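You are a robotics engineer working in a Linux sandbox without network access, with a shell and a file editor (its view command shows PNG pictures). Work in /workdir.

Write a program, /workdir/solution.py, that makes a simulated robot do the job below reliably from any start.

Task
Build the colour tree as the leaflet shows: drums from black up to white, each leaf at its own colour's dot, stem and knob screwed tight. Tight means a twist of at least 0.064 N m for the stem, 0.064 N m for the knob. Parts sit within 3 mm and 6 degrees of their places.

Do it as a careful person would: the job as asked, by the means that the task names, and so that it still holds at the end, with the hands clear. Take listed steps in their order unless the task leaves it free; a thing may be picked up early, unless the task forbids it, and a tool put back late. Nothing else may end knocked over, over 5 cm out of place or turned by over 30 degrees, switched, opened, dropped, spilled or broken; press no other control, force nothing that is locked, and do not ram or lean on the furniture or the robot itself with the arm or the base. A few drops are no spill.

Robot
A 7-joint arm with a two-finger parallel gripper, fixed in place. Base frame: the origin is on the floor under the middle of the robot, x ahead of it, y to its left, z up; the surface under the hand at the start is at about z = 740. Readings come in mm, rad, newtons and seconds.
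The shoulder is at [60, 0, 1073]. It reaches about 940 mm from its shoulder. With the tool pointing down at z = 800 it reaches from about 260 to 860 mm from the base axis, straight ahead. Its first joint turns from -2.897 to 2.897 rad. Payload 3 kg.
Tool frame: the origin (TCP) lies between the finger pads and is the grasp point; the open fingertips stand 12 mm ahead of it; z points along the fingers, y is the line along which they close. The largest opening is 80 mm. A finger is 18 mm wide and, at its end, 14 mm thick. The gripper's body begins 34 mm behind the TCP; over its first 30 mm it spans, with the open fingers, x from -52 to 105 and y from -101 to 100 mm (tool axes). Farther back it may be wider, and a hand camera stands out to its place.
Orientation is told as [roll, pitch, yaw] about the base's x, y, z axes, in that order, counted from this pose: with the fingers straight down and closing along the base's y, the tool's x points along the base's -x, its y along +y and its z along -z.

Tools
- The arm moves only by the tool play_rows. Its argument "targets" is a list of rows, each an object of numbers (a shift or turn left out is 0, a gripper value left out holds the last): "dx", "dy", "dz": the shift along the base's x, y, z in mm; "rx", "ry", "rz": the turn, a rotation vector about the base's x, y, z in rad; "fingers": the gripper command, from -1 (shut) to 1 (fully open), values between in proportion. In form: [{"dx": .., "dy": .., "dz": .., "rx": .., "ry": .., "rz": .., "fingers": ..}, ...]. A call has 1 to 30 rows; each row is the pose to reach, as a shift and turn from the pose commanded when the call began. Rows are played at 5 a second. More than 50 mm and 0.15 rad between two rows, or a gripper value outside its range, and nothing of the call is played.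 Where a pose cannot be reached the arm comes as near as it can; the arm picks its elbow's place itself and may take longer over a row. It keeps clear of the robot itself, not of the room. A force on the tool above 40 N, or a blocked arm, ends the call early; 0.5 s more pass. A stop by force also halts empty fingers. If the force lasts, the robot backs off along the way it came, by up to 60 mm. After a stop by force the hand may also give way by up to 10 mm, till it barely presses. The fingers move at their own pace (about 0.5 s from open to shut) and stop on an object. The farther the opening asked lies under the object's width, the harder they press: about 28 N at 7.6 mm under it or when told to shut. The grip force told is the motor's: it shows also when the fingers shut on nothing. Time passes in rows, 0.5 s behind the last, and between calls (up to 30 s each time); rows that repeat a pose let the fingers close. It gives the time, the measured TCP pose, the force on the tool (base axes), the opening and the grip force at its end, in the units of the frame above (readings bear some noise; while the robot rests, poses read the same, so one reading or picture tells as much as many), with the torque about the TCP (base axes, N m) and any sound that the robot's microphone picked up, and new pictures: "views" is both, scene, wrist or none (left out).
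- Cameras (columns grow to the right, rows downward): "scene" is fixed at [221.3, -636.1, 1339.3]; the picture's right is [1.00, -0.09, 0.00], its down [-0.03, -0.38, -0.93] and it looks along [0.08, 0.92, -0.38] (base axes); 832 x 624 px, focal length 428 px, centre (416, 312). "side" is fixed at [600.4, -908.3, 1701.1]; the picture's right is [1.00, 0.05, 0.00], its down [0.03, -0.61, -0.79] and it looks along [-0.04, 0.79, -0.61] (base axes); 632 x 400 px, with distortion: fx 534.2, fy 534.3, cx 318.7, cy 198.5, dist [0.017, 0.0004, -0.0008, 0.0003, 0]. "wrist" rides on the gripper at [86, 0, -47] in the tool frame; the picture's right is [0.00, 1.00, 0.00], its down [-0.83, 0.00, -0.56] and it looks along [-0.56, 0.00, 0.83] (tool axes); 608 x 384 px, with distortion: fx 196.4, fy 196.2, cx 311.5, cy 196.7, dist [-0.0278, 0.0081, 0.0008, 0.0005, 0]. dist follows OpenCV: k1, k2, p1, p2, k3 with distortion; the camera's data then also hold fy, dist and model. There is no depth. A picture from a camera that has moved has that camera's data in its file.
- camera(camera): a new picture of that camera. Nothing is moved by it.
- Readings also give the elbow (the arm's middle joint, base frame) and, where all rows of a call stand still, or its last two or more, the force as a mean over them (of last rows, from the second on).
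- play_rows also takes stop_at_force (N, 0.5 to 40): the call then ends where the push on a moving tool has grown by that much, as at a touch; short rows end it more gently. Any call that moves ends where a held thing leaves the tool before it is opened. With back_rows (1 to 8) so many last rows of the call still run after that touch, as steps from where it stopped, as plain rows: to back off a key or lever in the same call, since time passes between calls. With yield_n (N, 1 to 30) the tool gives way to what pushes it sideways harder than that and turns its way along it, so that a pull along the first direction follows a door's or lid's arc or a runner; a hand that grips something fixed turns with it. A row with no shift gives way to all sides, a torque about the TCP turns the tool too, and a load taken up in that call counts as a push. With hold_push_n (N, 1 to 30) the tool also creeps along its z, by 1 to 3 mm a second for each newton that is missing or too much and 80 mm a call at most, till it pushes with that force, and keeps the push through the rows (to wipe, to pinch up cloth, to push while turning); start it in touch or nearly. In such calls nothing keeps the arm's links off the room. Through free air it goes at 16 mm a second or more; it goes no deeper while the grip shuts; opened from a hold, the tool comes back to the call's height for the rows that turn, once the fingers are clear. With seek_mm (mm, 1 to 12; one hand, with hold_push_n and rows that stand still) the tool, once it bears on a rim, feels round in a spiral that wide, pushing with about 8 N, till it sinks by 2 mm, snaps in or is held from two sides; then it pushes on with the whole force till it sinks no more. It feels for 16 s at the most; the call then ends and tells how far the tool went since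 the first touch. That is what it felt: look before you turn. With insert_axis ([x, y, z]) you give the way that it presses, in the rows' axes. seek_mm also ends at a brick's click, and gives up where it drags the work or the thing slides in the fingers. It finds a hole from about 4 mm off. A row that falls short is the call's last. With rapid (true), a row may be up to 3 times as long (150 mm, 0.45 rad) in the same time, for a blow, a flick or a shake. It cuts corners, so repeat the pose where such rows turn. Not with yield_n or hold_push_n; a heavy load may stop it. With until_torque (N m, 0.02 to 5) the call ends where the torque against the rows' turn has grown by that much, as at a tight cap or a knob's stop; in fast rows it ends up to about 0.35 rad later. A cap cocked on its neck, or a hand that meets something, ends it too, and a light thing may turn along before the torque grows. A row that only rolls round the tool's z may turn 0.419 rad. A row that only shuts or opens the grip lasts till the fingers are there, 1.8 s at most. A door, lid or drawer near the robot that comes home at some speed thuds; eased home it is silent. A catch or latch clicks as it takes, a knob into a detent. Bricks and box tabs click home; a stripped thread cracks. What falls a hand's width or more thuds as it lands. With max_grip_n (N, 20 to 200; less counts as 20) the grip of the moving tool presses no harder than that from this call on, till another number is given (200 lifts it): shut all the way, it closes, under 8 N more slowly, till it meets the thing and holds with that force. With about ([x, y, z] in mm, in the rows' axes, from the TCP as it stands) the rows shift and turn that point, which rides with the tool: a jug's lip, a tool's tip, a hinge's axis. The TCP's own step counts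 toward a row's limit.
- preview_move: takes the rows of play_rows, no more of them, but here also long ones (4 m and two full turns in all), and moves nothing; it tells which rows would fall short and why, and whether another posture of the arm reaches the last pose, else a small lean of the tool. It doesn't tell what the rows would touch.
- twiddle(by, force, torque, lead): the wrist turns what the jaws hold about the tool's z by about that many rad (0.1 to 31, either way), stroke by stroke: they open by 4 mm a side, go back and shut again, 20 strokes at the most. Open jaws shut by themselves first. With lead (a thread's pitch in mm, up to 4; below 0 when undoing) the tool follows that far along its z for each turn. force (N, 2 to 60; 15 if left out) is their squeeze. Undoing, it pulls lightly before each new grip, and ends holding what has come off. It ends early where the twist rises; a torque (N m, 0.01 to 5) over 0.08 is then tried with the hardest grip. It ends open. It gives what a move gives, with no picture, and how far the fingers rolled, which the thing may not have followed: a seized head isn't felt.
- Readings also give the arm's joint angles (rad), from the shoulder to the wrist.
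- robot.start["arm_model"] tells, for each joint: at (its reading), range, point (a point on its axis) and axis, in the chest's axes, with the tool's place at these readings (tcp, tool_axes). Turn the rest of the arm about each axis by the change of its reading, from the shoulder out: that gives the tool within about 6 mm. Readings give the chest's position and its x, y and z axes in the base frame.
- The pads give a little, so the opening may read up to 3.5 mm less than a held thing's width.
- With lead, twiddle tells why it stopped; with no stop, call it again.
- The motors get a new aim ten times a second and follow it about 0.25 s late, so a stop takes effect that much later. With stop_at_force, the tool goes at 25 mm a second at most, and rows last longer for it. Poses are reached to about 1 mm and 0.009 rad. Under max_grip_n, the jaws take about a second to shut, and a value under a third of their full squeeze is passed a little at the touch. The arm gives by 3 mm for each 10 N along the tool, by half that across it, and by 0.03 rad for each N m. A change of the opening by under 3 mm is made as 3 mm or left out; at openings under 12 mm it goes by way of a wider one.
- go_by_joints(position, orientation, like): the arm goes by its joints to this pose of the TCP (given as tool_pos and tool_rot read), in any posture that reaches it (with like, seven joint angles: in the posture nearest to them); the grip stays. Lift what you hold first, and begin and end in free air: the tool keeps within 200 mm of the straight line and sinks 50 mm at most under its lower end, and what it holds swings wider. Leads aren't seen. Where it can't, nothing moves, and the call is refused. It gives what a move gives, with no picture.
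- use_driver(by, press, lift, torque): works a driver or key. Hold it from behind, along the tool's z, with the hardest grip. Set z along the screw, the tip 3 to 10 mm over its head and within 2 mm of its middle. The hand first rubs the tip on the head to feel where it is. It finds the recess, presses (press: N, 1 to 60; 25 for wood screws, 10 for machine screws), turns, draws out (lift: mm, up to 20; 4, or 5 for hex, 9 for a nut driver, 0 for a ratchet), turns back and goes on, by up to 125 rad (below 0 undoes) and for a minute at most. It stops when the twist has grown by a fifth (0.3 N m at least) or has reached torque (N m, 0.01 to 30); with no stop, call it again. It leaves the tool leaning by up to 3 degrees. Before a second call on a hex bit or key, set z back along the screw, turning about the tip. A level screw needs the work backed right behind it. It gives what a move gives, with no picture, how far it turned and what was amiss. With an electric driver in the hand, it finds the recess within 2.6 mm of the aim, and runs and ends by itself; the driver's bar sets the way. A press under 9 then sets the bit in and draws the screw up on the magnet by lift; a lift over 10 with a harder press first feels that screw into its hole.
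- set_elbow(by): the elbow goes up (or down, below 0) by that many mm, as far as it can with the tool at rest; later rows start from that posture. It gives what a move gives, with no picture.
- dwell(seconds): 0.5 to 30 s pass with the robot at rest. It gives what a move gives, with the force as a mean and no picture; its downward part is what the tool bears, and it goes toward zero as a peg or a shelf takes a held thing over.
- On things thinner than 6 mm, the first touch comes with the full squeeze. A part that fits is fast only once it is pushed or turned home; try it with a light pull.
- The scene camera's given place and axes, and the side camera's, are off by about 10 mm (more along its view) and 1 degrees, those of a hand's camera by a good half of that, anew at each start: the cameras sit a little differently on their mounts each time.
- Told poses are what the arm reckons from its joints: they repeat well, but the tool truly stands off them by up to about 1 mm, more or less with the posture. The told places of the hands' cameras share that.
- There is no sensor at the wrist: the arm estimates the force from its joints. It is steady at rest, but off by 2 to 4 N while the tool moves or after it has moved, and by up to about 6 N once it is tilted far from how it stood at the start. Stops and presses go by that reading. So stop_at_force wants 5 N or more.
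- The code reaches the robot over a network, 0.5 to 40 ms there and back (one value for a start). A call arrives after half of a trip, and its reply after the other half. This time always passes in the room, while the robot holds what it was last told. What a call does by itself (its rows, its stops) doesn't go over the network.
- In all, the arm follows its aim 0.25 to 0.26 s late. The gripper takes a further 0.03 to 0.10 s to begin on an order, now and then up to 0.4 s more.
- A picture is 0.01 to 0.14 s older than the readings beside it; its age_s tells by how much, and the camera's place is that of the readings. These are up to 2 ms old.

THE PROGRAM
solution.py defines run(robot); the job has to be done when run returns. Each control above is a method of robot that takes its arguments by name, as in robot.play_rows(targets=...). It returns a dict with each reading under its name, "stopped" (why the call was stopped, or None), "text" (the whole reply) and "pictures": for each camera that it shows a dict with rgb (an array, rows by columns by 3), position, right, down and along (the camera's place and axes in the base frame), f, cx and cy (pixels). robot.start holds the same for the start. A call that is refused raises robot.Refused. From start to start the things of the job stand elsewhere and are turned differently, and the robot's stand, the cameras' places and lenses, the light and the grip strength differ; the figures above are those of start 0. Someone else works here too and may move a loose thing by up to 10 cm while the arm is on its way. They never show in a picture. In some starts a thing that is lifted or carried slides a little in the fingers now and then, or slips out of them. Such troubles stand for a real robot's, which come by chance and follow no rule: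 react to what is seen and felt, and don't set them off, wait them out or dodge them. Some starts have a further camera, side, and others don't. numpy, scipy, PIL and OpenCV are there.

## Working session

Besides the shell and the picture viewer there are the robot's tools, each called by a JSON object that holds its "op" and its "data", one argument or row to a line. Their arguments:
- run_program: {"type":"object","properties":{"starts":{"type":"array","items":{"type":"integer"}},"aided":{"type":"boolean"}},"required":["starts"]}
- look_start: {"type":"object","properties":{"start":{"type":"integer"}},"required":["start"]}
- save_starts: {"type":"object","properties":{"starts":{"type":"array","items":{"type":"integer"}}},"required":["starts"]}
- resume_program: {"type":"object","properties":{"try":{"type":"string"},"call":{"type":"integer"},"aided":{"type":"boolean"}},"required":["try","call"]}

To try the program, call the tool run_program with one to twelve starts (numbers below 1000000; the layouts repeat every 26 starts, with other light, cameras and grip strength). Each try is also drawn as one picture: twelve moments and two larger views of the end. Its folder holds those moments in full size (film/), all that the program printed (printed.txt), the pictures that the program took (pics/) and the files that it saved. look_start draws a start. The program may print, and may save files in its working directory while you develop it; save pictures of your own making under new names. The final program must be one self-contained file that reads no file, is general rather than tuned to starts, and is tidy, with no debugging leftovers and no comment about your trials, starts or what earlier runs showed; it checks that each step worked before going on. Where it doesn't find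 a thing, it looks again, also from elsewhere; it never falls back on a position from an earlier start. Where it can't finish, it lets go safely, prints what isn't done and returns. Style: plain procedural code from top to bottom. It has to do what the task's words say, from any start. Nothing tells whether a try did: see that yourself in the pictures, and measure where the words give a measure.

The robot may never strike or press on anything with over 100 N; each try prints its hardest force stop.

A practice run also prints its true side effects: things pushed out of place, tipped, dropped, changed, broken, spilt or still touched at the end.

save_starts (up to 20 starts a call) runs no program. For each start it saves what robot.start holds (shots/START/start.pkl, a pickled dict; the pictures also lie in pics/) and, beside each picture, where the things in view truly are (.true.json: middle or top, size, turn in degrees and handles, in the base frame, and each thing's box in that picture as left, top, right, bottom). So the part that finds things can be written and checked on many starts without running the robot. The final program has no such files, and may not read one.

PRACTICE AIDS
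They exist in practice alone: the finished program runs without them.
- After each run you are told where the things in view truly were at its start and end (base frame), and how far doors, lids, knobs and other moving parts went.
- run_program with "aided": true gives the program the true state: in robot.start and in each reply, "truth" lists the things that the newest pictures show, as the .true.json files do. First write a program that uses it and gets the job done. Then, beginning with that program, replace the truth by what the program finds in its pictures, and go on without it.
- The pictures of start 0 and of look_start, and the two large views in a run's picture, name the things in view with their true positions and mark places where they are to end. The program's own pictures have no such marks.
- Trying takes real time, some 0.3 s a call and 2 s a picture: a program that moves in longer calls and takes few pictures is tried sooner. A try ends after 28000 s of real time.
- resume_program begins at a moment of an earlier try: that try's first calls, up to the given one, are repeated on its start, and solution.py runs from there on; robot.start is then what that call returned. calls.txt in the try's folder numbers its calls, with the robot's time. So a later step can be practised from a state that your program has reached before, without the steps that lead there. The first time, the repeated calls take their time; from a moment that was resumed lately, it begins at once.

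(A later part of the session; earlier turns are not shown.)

View /workdir/runs/024_start19/film.png

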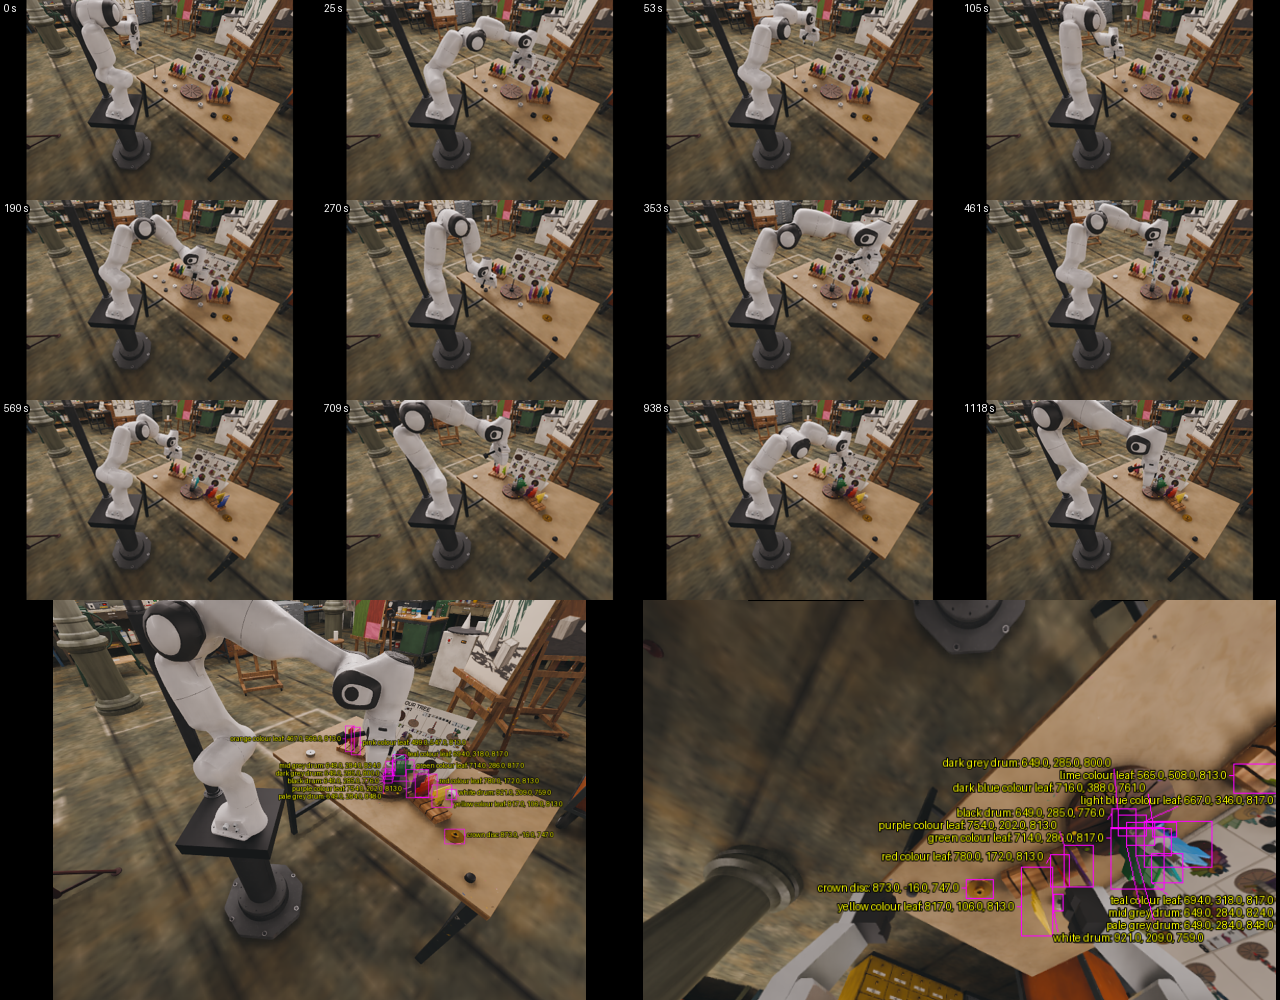

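```bash
cd /workdir && ls && wc -l src/*.py dev/dbg.py && cat src/00_head.py src/10_geo.py src/15_move.py
```

```text
__pycache__
dev
lg.sh
mk.sh
pics
runs
shots
sm.sh
solution.py
src
start0
v
   61 src/00_head.py
  118 src/10_geo.py
  139 src/15_move.py
  101 src/20_base.py
   38 src/30_survey.py
  159 src/40_round.py
  232 src/50_leaves.py
   88 src/60_room.py
  185 src/70_rounds.py
  232 src/80_planting.py
   44 src/90_main.py
   30 dev/dbg.py
 1427 total
"""Builds the colour tree: stem, five drums, ten leaves, crown disc and knob.

Everything is found with the wrist camera, which is first calibrated on the dots of the base.
Lengths are in mm and angles in rad. A hand attitude is (yaw, pitch, roll): at zero pitch and
roll the fingers point down, and the camera looks from behind them along the yaw.
"""
from types import SimpleNamespace

import cv2
import numpy as np
from scipy.ndimage import gaussian_filter1d, map_coordinates
from scipy.optimize import least_squares
from scipy.spatial.transform import Rotation

TABLE = 740.0
BASE_TOP, BASE_RADIUS = TABLE + 24, 104.0
DOT_Z, DOT_RING, DOT_RADIUS = BASE_TOP + 0.4, 98.0, 5.25
DOTS = {  # counter-clockwise round the base, with their usual look
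    'green': (25, 81, 37), 'teal': (21, 100, 101), 'light blue': (32, 113, 165),
    'dark blue': (30, 48, 107), 'purple': (85, 48, 109), 'pink': (175, 56, 100),
    'red': (144, 18, 6), 'orange': (162, 67, 6), 'yellow': (154, 123, 11), 'lime': (91, 111, 16)}
DOT_ANGLES = np.arange(10) * np.pi / 5
LEAVES = {  # in the leaflet's order, with the cells of each row from the top down
    'light blue': (3, 5, 4, 3, 2), 'teal': (3, 4, 4, 3, 2), 'green': (3, 4, 5, 3, 2),
    'dark blue': (3, 3, 4, 5, 4), 'lime': (4, 5, 3, 2, 1), 'purple': (3, 4, 4, 5, 3),
    'yellow': (5, 4, 3, 2, 1), 'pink': (4, 5, 4, 3, 2), 'red': (3, 4, 5, 4, 2),
    'orange': (3, 5, 4, 2, 1)}

CELL, ROW, FOOT_LENGTH, LEAF_HEIGHT, LEAF_HALF = 17.0, 24.0, 68.0, 133.0, 2.0
RACK_FLOOR, RACK_TOP, RACK_PITCH = TABLE + 6, TABLE + 26, 38.0
SLOT_FLOOR, SLOT_START = BASE_TOP - 14, 22.5
DRUMS = ('black drum', 'dark grey drum', 'mid grey drum', 'pale grey drum', 'white drum')
DRUM_HEIGHT = 24.0
STACK_TOP, STEM_SHOULDER, STEM_TIP = BASE_TOP + 120, BASE_TOP + 134, BASE_TOP + 145.8
KINDS = {'stem': 'holder', **dict.fromkeys(DRUMS, 'drum'), 'crown': 'crown', 'knob': 'knob'}
SHAPES = {  # outlines of the round parts as (radius, height); the stem stands in a holder
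    'drum': ((19.8, 0), (19.8, 24)), 'knob': ((13.9, 0), (15.1, 13.5), (13.4, 19), (7, 23)),
    'holder': ((25.5, 0), (25.5, 20)), 'crown': ((35.8, 0), (35.8, 3.5))}
CIRCLES = {'drum': ((19.8, 24), (6.2, 24)), 'crown': ((14, 14), (6.3, 14)), 'knob': (), 'holder': ()}  # edges on top
GRIPS = {'holder': (144, 11), 'drum': (18, 38), 'crown': (17, 27), 'knob': (16, 28)}  # height, width
LEAF_GRIP = RACK_FLOOR + 128
TWIST = 0.1
SWEEP = ((0, 3, 0), (-1.5, 3, 0.05), (-3, 3, 0.1), (-3, 2, 0.15), (-3, 0.5, 0.15), (-3, -0.5, 0.15),
         (-2, -1, 0.15), (-1, -1.2, 0.15), (0, -1.2, 0.15), (1, -1.5, 0.15), (2, -1.7, 0.15), (2, -1.7, 0.15),
         (1, -2, 0.12), (1, -2, 0.09), (1, -2, 0.06), (1, -2, 0.03), (1, -2, 0), (0, -2.5, 0), (0, -2.5, 0))

SHOULDER = np.array([60.0, 0.0, 1073.0])
CAMERA_IN_TOOL = np.array([85.8, 0.0, -46.8])
CAMERA_AXIS = np.array([-0.562, 0.0, 0.827])
PADS = np.array([0.0, 0.0, 4.0])
UP = np.array([0.0, 0.0, 1.0])
CLEAR, HIGH = TABLE + 215, TABLE + 335  # heights that clear the tree, and also the leaflet
SPARE = 20.0

job = SimpleNamespace()


class Stuck(Exception):
    """A step can't be finished."""


# ---------------------------------------------------------------- geometry and pictures

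def wrap(angle):
    return (angle + np.pi) % (2 * np.pi) - np.pi


def heading(angle):
    """Level unit vector(s) at that angle."""
    return np.stack([np.cos(angle), np.sin(angle), np.zeros_like(angle)], -1)


def at_height(p, z):
    return np.array([p[0], p[1], z], float)


def azimuth(p):
    return np.arctan2(p[1] - SHOULDER[1], p[0] - SHOULDER[0])


def apart(p, q):
    return np.hypot(p[0] - q[0], p[1] - q[1])


def turned(rotvec):
    return Rotation.from_rotvec(rotvec).as_matrix()


def turn_between(axes, other):
    return Rotation.from_matrix(other @ axes.T).as_rotvec()


def tool_axes(attitude):
    return Rotation.from_euler('xyz', attitude[::-1]).as_matrix() @ np.diag([-1.0, 1.0, -1.0])


def attitude_of(axes):
    return Rotation.from_matrix(axes @ np.diag([-1.0, 1.0, -1.0])).as_euler('xyz')[::-1]


def view_of(reply):
    """The wrist picture of a reply, with the camera's data and the tool's pose."""
    c = reply['pictures']['wrist']
    tcp, tool = np.array(reply['tool_pos'], float), tool_axes(np.array(reply['tool_rot'])[::-1])
    return SimpleNamespace(
        rgb=np.asarray(c['rgb'], np.float32), place=tcp + tool @ CAMERA_IN_TOOL,
        axes=np.array([c['right'], c['down'], c['along']], float),
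        focal=np.array([c['f'], c.get('fy', c['f'])]), centre=np.array([c['cx'], c['cy']]),
        dist=np.array(c.get('dist', np.zeros(5)), float), tcp=tcp, tool=tool, opening=reply['opening'])


def camera_pose(view, mount=None):
    """The camera's place and axes, corrected for how it truly sits on its mount."""
    mount = job.mount if mount is None else mount
    return view.place + mount[:3] @ view.axes + mount[6] * UP, turned(mount[3:6]).T @ view.axes


def project(view, points, mount=None):
    """Pixels of points; what lies behind or far beside the camera lands outside the picture."""
    place, axes = camera_pose(view, mount)
    q = (np.asarray(points, float) - place) @ axes.T
    depth = np.maximum(q[..., 2], 1e-3)
    x, y = np.clip(q[..., 0] / depth, -3, 3), np.clip(q[..., 1] / depth, -3, 3)
    k1, k2, p1, p2, k3 = view.dist
    r = x * x + y * y
    g = 1 + r * (k1 + r * (k2 + r * k3))
    return view.centre + view.focal * np.stack([x * g + 2 * p1 * x * y + p2 * (r + 2 * x * x),
                                                y * g + p1 * (r + 2 * y * y) + 2 * p2 * x * y], -1)


def in_sight(view, points):
    """Which points lie in the picture and are not behind the robot's own hand."""
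    uv = project(view, points)
    rows, columns = view.rgb.shape[:2]
    framed = (uv[..., 0] > 2) & (uv[..., 0] < columns - 3) & (uv[..., 1] > 2) & (uv[..., 1] < rows - 45)
    eye = (camera_pose(view)[0] - view.tcp) @ view.tool
    ray = (np.asarray(points, float) - view.tcp) @ view.tool - eye
    for x in (-12.0, 0.0, 12.0):
        t = (x - eye[0]) / np.minimum(ray[..., 0], -1e-6)
        side = np.abs(eye[1] + t * ray[..., 1]) - view.opening / 2
        z = eye[2] + t * ray[..., 2]
        framed &= ~((t < 1) & (z < 15) & (side > -3) & (side < 19 + np.clip(8 - z, 0, 40)))
    return framed


def sample(image, uv):
    """Picture values at an array of pixels."""
    flat = np.asarray(uv, np.float32).reshape(-1, 2)
    padded = np.concatenate([flat, np.zeros((-len(flat) % 512, 2), np.float32)]).reshape(-1, 512, 2)
    values = cv2.remap(image, padded[..., 0], padded[..., 1], cv2.INTER_LINEAR, borderMode=cv2.BORDER_REPLICATE)
    return values.reshape(-1, *image.shape[2:])[:len(flat)].reshape(np.shape(uv)[:-1] + image.shape[2:])


def colours_at(view, points):
    return sample(view.rgb, project(view, points))


def level_grid(middle, half, step):
    """A square of points on the level plane through middle; columns run along x, rows along y."""
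    ticks = np.arange(-half, half + step / 2, step)
    x, y = np.meshgrid(ticks, ticks)
    return np.asarray(middle, float) + np.stack([x, y, np.zeros_like(x)], -1)


def blurred(image, sigma):
    return cv2.GaussianBlur(np.asarray(image, np.float32), (0, 0), sigma)


def shifted(image, dx, dy):
    """The image as read dx columns and dy rows further on."""
    return cv2.warpAffine(image, np.array([[1.0, 0, -dx], [0, 1.0, -dy]]), image.shape[1::-1])


def tint(rgb):
    """Colour without its brightness."""
    rgb = np.asarray(rgb, np.float32) + 6
    return rgb / np.linalg.norm(rgb, axis=-1, keepdims=True)


# ---------------------------------------------------------------- moving

def note(reply, aim=None):
    """Keeps the newest readings, and the pose last commanded: aim, or else the one read."""
    job.reply, job.opening = reply, reply['opening']
    job.tcp = np.array(reply['tool_pos'], float)
    job.tool = tool_axes(np.array(reply['tool_rot'])[::-1])
    job.attitude = attitude_of(job.tool)
    around = azimuth(job.tcp) - reply['joint angles'][6]
    job.attitude[0] = around + wrap(job.attitude[0] - around)
    job.aim = aim or (job.tcp, job.tool)
    return reply['stopped']


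def within_wrist_range(attitude, p):
    """The same attitude, its yaw counted so that the wrist can take it at p."""
    middle = azimuth(p) + np.pi / 4
    return np.array([middle + wrap(attitude[0] - middle), attitude[1], attitude[2]])


def spare_reach(p, attitude):
    """How many mm the arm has left before it is stretched out, at that pose."""
    along = tool_axes(np.asarray(attitude, float))[:, 2]
    to_wrist = np.asarray(p) - 207 * along - SHOULDER
    lengthwise = to_wrist @ along
    crosswise = np.linalg.norm(to_wrist - lengthwise * along)
    return 717 - np.hypot(lengthwise, crosswise - 88)


def finger_command(opening):
    return float(np.clip(opening / 40 - 1, -1, 1))


def play(poses, opening=None, picture=False, **options):
    """Plays a list of (position, tool axes); tells why it was stopped, if it was."""
    for first in range(0, len(poses), 30):
        part, rows = poses[first:first + 30], []
        for p, axes in part:
            values = np.r_[p - job.aim[0], turn_between(job.aim[1], axes)]
            rows.append(dict(zip(('dx', 'dy', 'dz', 'rx', 'ry', 'rz'), map(float, values))))
            if opening is not None:
                rows[-1]['fingers'] = finger_command(opening)
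        if picture and first + 30 >= len(poses):
            options['views'] = 'wrist'
        stopped = note(job.robot.play_rows(targets=rows, **options))
        trace('play', job.tcp, job.attitude, 'err', job.tcp - p, 'F', job.reply['ft_force'], job.opening, (stopped or '')[:60], 't', job.reply['time_s'], 'q3', job.reply['joint angles'][2])
        error, twist = job.tcp - p, turn_between(axes, job.tool)
        if stopped or np.linalg.norm(error) > 5 or np.linalg.norm(twist) > 0.04:
            return stopped or 'short'
        trust = 0.0 if 'stop_at_force' in options else 0.4
        job.aim = (p + trust * error, turned(trust * twist) @ axes)
    return None


def path(p, attitude, step, swing):
    """Poses in even steps from the tool's pose to another; shorter ones with the arm stretched."""
    shift, turn = np.asarray(p, float) - job.tcp, np.asarray(attitude, float) - job.attitude
    count = max(1, np.ceil(np.linalg.norm(shift) / step), np.ceil(np.linalg.norm(turn) / swing))
    poses, t = [], 0.0
    while t < 1 - 1e-6:
        spare = spare_reach(job.tcp + shift * t, job.attitude + turn * t)
        t = min(1.0, t + np.clip(spare / 60, min(1.0, 8 / step), 1) / count)
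        poses.append((job.tcp + shift * t, tool_axes(job.attitude + turn * t)))
    return poses


def move(p, attitude=None, step=45.0, swing=0.13, rest=0, **options):
    """Goes straight to a pose and rests there for so many rows; tells why it was stopped, if it was."""
    attitude = job.attitude if attitude is None else np.asarray(attitude, float)
    for _ in range(4):
        poses = path(p, attitude, step, swing)
        stopped = play(poses + poses[-1:] * rest, **options)
        if stopped != 'short':
            break
        trace('short', [l for l in job.reply['text'].split('\n') if 'reach' in l or 'joint a' in l])
        step, swing = step / 2, swing / 2
    return stopped


def go(pose, **options):
    return move(pose[0], within_wrist_range(attitude_of(pose[1]), pose[0]), **options)


def raise_elbow():
    """Brings an elbow that has wandered sideways back over the hand, which stays where it is."""
    joints = job.reply['joint angles']
    if abs(joints[2]) > 0.3 and -3.6 < azimuth(job.tcp) - job.attitude[0] < 2.03:
        if abs(joints[1] * joints[2]) > 0.2:
            move(job.tcp + 50 * abs(joints[1] * joints[2]) * UP)
        toward = azimuth(job.tcp)
        like = [toward, joints[1], 0.0, joints[3], 0.0, joints[5], toward - job.attitude[0]]
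        try:
            note(job.robot.go_by_joints(position=job.tcp.tolist(), orientation=job.reply['tool_rot'], like=like))
        except job.robot.Refused:
            note(job.robot.set_elbow(by=100))
        trace('elbow', np.array(joints), np.array(job.reply['joint angles']), job.tcp, job.attitude, job.reply['time_s'])


def travel(p, attitude, clear=HIGH, **options):
    """Goes to a pose by way of the height clear, where nothing stands in the way."""
    attitude = within_wrist_range(attitude, p)
    stopped = job.tcp[2] < clear - 5 and move(at_height(job.tcp, clear))
    stopped = stopped or move(at_height(p, max(p[2], clear)), attitude)
    raise_elbow()
    return stopped or move(p, attitude, rest=2, **options)


def set_fingers(opening):
    note(job.robot.play_rows(targets=[{'fingers': finger_command(opening)}] * 2), job.aim)
    return job.opening


def snapshot():
    """A picture from where the hand is now."""
    if 'wrist' not in (job.reply.get('pictures') or {}):
        note(job.robot.play_rows(targets=[{}], views='wrist'), job.aim)
    view = view_of(job.reply)
    keep(view)
    return view


def look_from(p, attitude, **options):
    travel(p, attitude, picture=True, **options)
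    return snapshot()


def look_at(target, distance, attitude, **options):
    """A picture from that distance, with the target a little before the picture's middle."""
    axes = tool_axes(np.asarray(attitude, float))
    aim = turned([0, 0.2, 0]) @ CAMERA_AXIS
    return look_from(target - axes @ (CAMERA_IN_TOOL + aim * distance), attitude, **options)


def look_round(angle, radius, pitch=0.2):
    """A picture from high up, looking outward from the robot at that azimuth."""
    p = at_height(SHOULDER + radius * heading(angle), HIGH)
    return look_from(p, (angle, pitch, 0), opening=80)
```

```bash
cd /workdir && cat src/20_base.py src/30_survey.py src/40_round.py
```

```text
# ---------------------------------------------------------------- the base and the camera's mount

def dot_places(base):
    """Middles of the ten dots of a base at (x, y, angle of the first dot)."""
    return at_height(base, DOT_Z) + DOT_RING * heading(base[2] + DOT_ANGLES)


def search_base(view, middle, half):
    """The best match for a ring of ten dots with a dark slot leading to each: (score, base)."""
    step = 2.0
    grid = level_grid(at_height(middle, DOT_Z), half, step)
    seen = cv2.erode(in_sight(view, grid).astype(np.uint8), np.ones((5, 5)))
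    image = np.log(colours_at(view, grid) + 12)
    dots = np.minimum(np.linalg.norm(blurred(image, 1.2) - blurred(image, 3.5), axis=2), 0.25) * seen
    grey = image.mean(2)
    slots = np.clip(blurred(grey, 3) - blurred(grey, 0.7), -0.15, 0.15) * seen
    slots = blurred(slots, 0.7)
    best = (-np.inf, None)
    for angle in np.arange(18) * np.pi / 90:
        score = np.zeros_like(dots)
        for way in angle + DOT_ANGLES:
            on, off = heading(way)[:2] / step, heading(way + np.pi / 10)[:2] / step
            score += shifted(dots, *on * DOT_RING) - shifted(dots, *off * 85)
            for radius in (45, 62, 79):
                score += 0.5 * (shifted(slots, *on * radius) - shifted(slots, *off * radius))
        peak = np.unravel_index(score.argmax(), score.shape)
        if score[peak] > best[0]:
            best = (score[peak], np.array([*grid[peak][:2], angle]))
    score, base = best
    found, usual = tint(colours_at(view, dot_places(base))), tint(list(DOTS.values()))
    match = [np.sum(np.roll(found, -k, 0) * usual) for k in range(10)]
    base[2] += DOT_ANGLES[np.argmax(match)]
    return score * (max(match) > 9.3), base


def locate_dot(view, guess):
    """The middle of the dot near guess, or None if no whole dot is seen there."""
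    step = 0.4
    offsets = level_grid(np.zeros(3), 9.2, step)
    radius = np.linalg.norm(offsets, axis=2)
    middle = np.array(guess, float)
    for turn in range(6):
        if not in_sight(view, middle + offsets[::23, ::23] * 0.7).all():
            return None
        image = colours_at(view, middle + offsets)
        inner = np.median(image[radius < 3], 0)
        outer = np.median(image[(radius > 6.5) & (radius < 8)], 0)
        contrast = np.linalg.norm(inner - outer) + 1e-3
        weight = np.clip((0.65 - np.linalg.norm(image - inner, axis=2) / contrast) / 0.3, 0, 1)
        weight = weight * (radius < (9 if turn < 2 else 6.8)) + 1e-9
        middle = middle + np.tensordot(weight, offsets) / weight.sum()
    size = np.sqrt(weight.sum() / np.pi) * step
    return middle if contrast > 18 and abs(size - DOT_RADIUS) < 0.8 else None


def dots_in(view, base):
    """Numbers and places of the dots that a view shows near where they are expected."""
    found = [(k, locate_dot(view, p)) for k, p in enumerate(dot_places(base))]
    found = [(k, p) for k, p in found if p is not None]
    return np.array([k for k, _ in found], int), np.array([p for _, p in found]).reshape(-1, 3)


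def calibrate(views, base):
    """Finds how the camera sits on its mount, and the base, from the dots in several views."""
    sightings = []
    for view in views:
        score, rough = search_base(view, base, 135)
        if score > 1.2:
            numbers, places = dots_in(view, rough)
            sightings.append((view, numbers, project(view, places)))
    if sum(len(numbers) >= 5 for _, numbers, _ in sightings) < 4:
        return None

    def misfit(x):
        errors = [(project(view, dot_places(x[:3])[numbers], x[3:]) - uv).ravel() for view, numbers, uv in sightings]
        return np.concatenate(errors + [x[3:] * [0.02, 0.02, 0.02, 10, 10, 10, 0.4]])

    fit = least_squares(misfit, np.r_[base, np.zeros(7)], loss='soft_l1', f_scale=0.3, x_scale='jac')
    spread = np.median(np.abs(fit.fun))
    trace('calibration', fit.x, spread, [len(n) for _, n, _ in sightings])
    if spread > 0.4:
        return None
    job.mount = fit.x[3:]
    return fit.x[:3]


def update_base(view):
    """Corrects the base's pose from the dots in a view; tells whether enough of them agreed."""
    numbers, places = dots_in(view, job.base)
    if len(numbers) < 3:
        return False
    fit = least_squares(lambda base: (dot_places(base)[numbers] - places)[:, :2].ravel(), job.base,
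                        loss='cauchy', f_scale=0.25, x_scale=[1, 1, 0.01])
    agreeing = np.linalg.norm(fit.fun.reshape(-1, 2), axis=1) < 0.9
    trace('base', fit.x, fit.x - job.base, len(numbers), agreeing.sum(), np.abs(fit.fun).mean())
    if agreeing.sum() < 3:
        return False
    job.base = fit.x
    return True


# ---------------------------------------------------------------- getting to know the table

def learn_colours(views):
    """Takes the table's colour from round the base, and each leaf's hue from its dot."""
    ring = at_height(job.base, TABLE) + 135 * heading(np.arange(90) * np.pi / 45)
    job.table_colour = np.median(np.concatenate([colours_at(v, ring)[in_sight(v, ring)] for v in views]), 0)
    dots = np.median([colours_at(view, dot_places(job.base)) for view in views], 0)
    job.hues = dict(zip(DOTS, hue_and_saturation(dots)[0]))


def find_base():
    """Looks round till the base is seen, then calibrates the camera on it."""
    here = azimuth(job.tcp)
    for angle in (0.45, here, -0.2, 1.1, -0.85, 1.7, -1.5):
        view = look_round(angle, 500)
        score, base = search_base(view, SHOULDER + 560 * heading(angle), 480)
        if score < 2:
            continue
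        middle, toward = at_height(base, DOT_Z), azimuth(base)
        views = [look_at(middle, distance, (toward + yaw, pitch, 0), clear=TABLE + 220)
                 for distance, yaw, pitch in ((290, -1.5, 0.35), (280, -0.5, -0.05), (270, 0.4, 0.3),
                                              (380, 1.3, 0.15), (260, 2.6, 0.45))]
        base = calibrate(views + [view], base)
        if base is not None:
            job.base = base
            learn_colours(views)
            return views + [view]
    raise Stuck('the base was not found')


def survey():
    """Pictures of the whole table from an inner and an outer arc."""
    toward = azimuth(job.base)
    stations = ((0, 440), (0.5, 440), (0.95, 520), (0.62, 690), (0.3, 690), (-0.3, 690), (-0.62, 690),
                (-0.9, 560), (-0.5, 440))
    return [look_round(toward + turn, radius, 0.12) for turn, radius in stations]


# ---------------------------------------------------------------- round parts

def outline(view, foot, rings, ways):
    """Points of the outline of an upright round part, for level directions ways."""
    eye = camera_pose(view)[0]
    radius, height = np.array(rings, float).T
    scale = 1 / np.maximum(eye[2] - foot[2] - height, 1)
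    ring = ((((foot - eye) @ ways.T)[:, None] + radius) * scale).argmax(1)
    return foot + ways * radius[ring, None] + UP * height[ring, None]


def edge_strength(view, points, ways, ticks):
    """How sharply the colour changes at each tick along a line through each point, from 0 to 1."""
    lines = colours_at(view, points[:, None] + ticks[:, None] * ways[:, None])
    pixel = np.linalg.norm(points.mean(0) - view.place) / view.focal[0] / (ticks[1] - ticks[0])
    slope = np.linalg.norm(gaussian_filter1d(lines, 0.5 * pixel, axis=1, order=1), axis=2) * pixel
    return slope / (slope + 0.3 * job.table_colour.mean())


def best_shift(strength, ticks, ways, reach):
    """The level shift that lays an outline on the strongest edges, and their mean strength."""
    shift, rows = np.zeros(3), np.arange(len(ways))
    for half, step in ((reach, 0.8), (0.8, 0.1)):
        shifts = level_grid(shift, half, step).reshape(-1, 3)
        columns = (shifts @ ways.T - ticks[0]) / (ticks[1] - ticks[0])
        score = map_coordinates(strength, [np.broadcast_to(rows, columns.shape), columns], order=1).mean(1)
        shift = shifts[score.argmax()]
    return shift, score.max()


def fit_round(views, foot, kind, reach):
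    """Where a round part of that kind stands near foot, and how well its outline stands out."""
    ring = heading(np.arange(40) * np.pi / 20)
    ticks = np.arange(-1.5 * reach - 6, 1.5 * reach + 6, 0.25)
    circles = [foot + radius * ring + height * UP for radius, height in CIRCLES[kind] if radius > reach]
    strength, ways, rim = [], [], []
    for view in views:
        for k, points in enumerate([outline(view, foot, SHAPES[kind], ring)] + circles):
            seen = in_sight(view, points)
            if seen.sum() >= 16:
                strength.append(edge_strength(view, points[seen], ring[seen], ticks))
                ways.append(ring[seen])
                rim += [k == 0] * seen.sum()
    if not any(rim):
        return foot, 0.0
    strength, ways = np.concatenate(strength), np.concatenate(ways)
    shift = best_shift(strength, ticks, ways, reach)[0]
    rows, columns = np.arange(len(ways)), (ways @ shift - ticks[0]) / 0.25
    on, outside = (map_coordinates(strength, [rows, columns + out], order=1) for out in (0, 20))
    return foot + shift, max((on - outside)[rim].mean(), (on - outside).mean())


def unlike_table(view):
    """For each pixel, from 0 to 1, how little it looks like the bare table."""
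    ratio = np.log((blurred(view.rgb, 0.7) + 4) / (job.table_colour + 4))
    light = ratio.mean(2)
    hue = np.linalg.norm(ratio - light[..., None], axis=2)
    return np.clip(np.maximum(hue / 0.3, (-light - 0.5) / 0.6), 0, 1).astype(np.float32)


def covered(views, grid):
    """How surely something lies on the table at each point, going by the steepest views of it."""
    total, weights = 1e-6, 1e-6
    for view in views:
        ray = view.place - grid
        steepness = (ray[..., 2] / np.linalg.norm(ray, axis=-1)) ** 8 * in_sight(view, grid)
        unlike = sample(unlike_table(view), project(view, grid))
        weight = steepness * (1.15 - unlike)
        total, weights = total + weight * unlike, weights + weight
    return (total / weights).astype(np.float32)


def blobs(views, middle, half):
    """Places where something small stands on the table."""
    grid = level_grid(at_height(middle, TABLE + 14), half, 2.0)
    taken = covered(views, grid)
    stands_out = np.zeros_like(taken)
    for radius in (11, 17, 30):
        around = [shifted(1 - taken, *way[:2] * (radius + 14) / 2) for way in heading(np.arange(16) * np.pi / 8)]
        clear = np.sort(around, 0)[3:9].mean(0)
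        stands_out = np.maximum(stands_out, blurred(taken, radius / 4) + clear - 1)
    stands_out = blurred(stands_out, 2)
    peaks = (stands_out == cv2.dilate(stands_out, np.ones((15, 15)))) & (stands_out > 0.2)
    order = np.argsort(-stands_out[peaks])[:24]
    return [(at_height(p, TABLE), strength) for p, strength in zip(grid[peaks][order], stands_out[peaks][order])]


def shade(views, foot, inner, outer, height):
    """The colour of a level ring of a part, as a share of the table's colour beside it."""
    ways = heading(np.arange(24) * np.pi / 12)
    ring = np.concatenate([foot + UP * height + ways * radius for radius in (inner, outer)])
    beside = np.concatenate([foot + ways * radius for radius in (52, 66)])
    shares = []
    for view in views:
        steep = (view.place[2] - foot[2]) > 0.9 * apart(view.place, foot)
        if steep and in_sight(view, ring).all():
            around = colours_at(view, beside)
            bare = np.argsort(np.linalg.norm(tint(around) - tint(job.table_colour), axis=1))[:24]
            shares.append(np.median(colours_at(view, ring), 0) / (np.percentile(around[bare], 65, axis=0) + 1))
    return np.median(shares, 0) if shares else np.zeros(3)


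def colour_fits(kind, share):
    """Whether that shade suits the kind: the crown is of brass, the others are grey or black."""
    blueness = share[2] / (share[0] + 1e-3)
    return {'crown': 0 < blueness < 1.05, 'knob': blueness > 1.2 and share[1] < 0.6,
            'drum': blueness > 1.25, 'holder': blueness > 1.25 and share[1] > 0.6}[kind]


def find_round_parts(views, names):
    """Where the named round parts stand. Drums are told apart by their order from dark to light."""
    candidates = []
    for spot, strength in blobs(views, job.base, 700):
        near = [view for view in views if apart(view.place, spot) < 480]
        for kind, rings in SHAPES.items():
            foot, score = fit_round(near, fit_round(near, spot, kind, 10.0)[0], kind, 2.0)
            radius, height = max(rings)
            share = shade(near, foot, 0.55 * radius, 0.8 * radius, height)
            if score > 0.1 and colour_fits(kind, share) and apart(foot, job.base) > BASE_RADIUS + radius - 3:
                candidates.append((score * (0.5 + strength), kind, foot, share[1]))
    found, taken = {kind: [] for kind in SHAPES}, []
    for score, kind, foot, light in sorted(candidates, key=lambda candidate: -candidate[0]):
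        if score > 0.15 and all(apart(foot, other) > 28 for other in taken):
            trace('candidate', kind, score, foot, light)
            found[kind].append((light, foot))
            taken.append(foot)
    parts = {}
    for kind in SHAPES:
        wanted = [name for name in names if KINDS[name] == kind]
        if len(found[kind]) >= len(wanted):
            by_light = sorted(found[kind][:len(wanted)], key=lambda part: part[0])
            parts.update({name: foot for name, (_, foot) in zip(wanted, by_light)})
    return parts


def large_things(views):
    """Points round the foot of whatever is large and not bare table, such as the leaflet."""
    grid = level_grid(at_height(job.base, TABLE), 500, 4.0)
    solid = (blurred(covered(views, grid), 2) > 0.7).astype(np.uint8)
    solid = cv2.morphologyEx(solid, cv2.MORPH_CLOSE, np.ones((5, 5)))
    solid = cv2.morphologyEx(solid, cv2.MORPH_OPEN, cv2.getStructuringElement(cv2.MORPH_ELLIPSE, (7, 7)))
    _, labels, sizes, _ = cv2.connectedComponentsWithStats(solid)
    solid *= sizes[labels, cv2.CC_STAT_AREA] > 2000
    return grid[solid > cv2.erode(solid, np.ones((3, 3)))][::2]


def fit_stem_end(view, end):
    """Where the lower end of the held stem is, near end, from the half of its outline that shows."""
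    back = np.arctan2(view.tool[1, 0], view.tool[0, 0])
    rim, sides = np.radians(np.arange(-90, 91, 15)), np.radians([-90, 90] * 4)
    ways = heading(back + np.r_[rim, sides, rim[4:9]])
    rings = [(5.5, 12)] * len(rim) + [(5.5, 17 + 5 * (k // 2)) for k in range(8)] + [(3, 0)] * 5
    radius, height = np.array(rings).T
    ticks = np.arange(-22, 22, 0.25)
    strength = edge_strength(view, end + ways * radius[:, None] + UP * height[:, None], ways, ticks)
    shift, score = best_shift(strength, ticks, ways, 10.0)
    return end + shift, score
```

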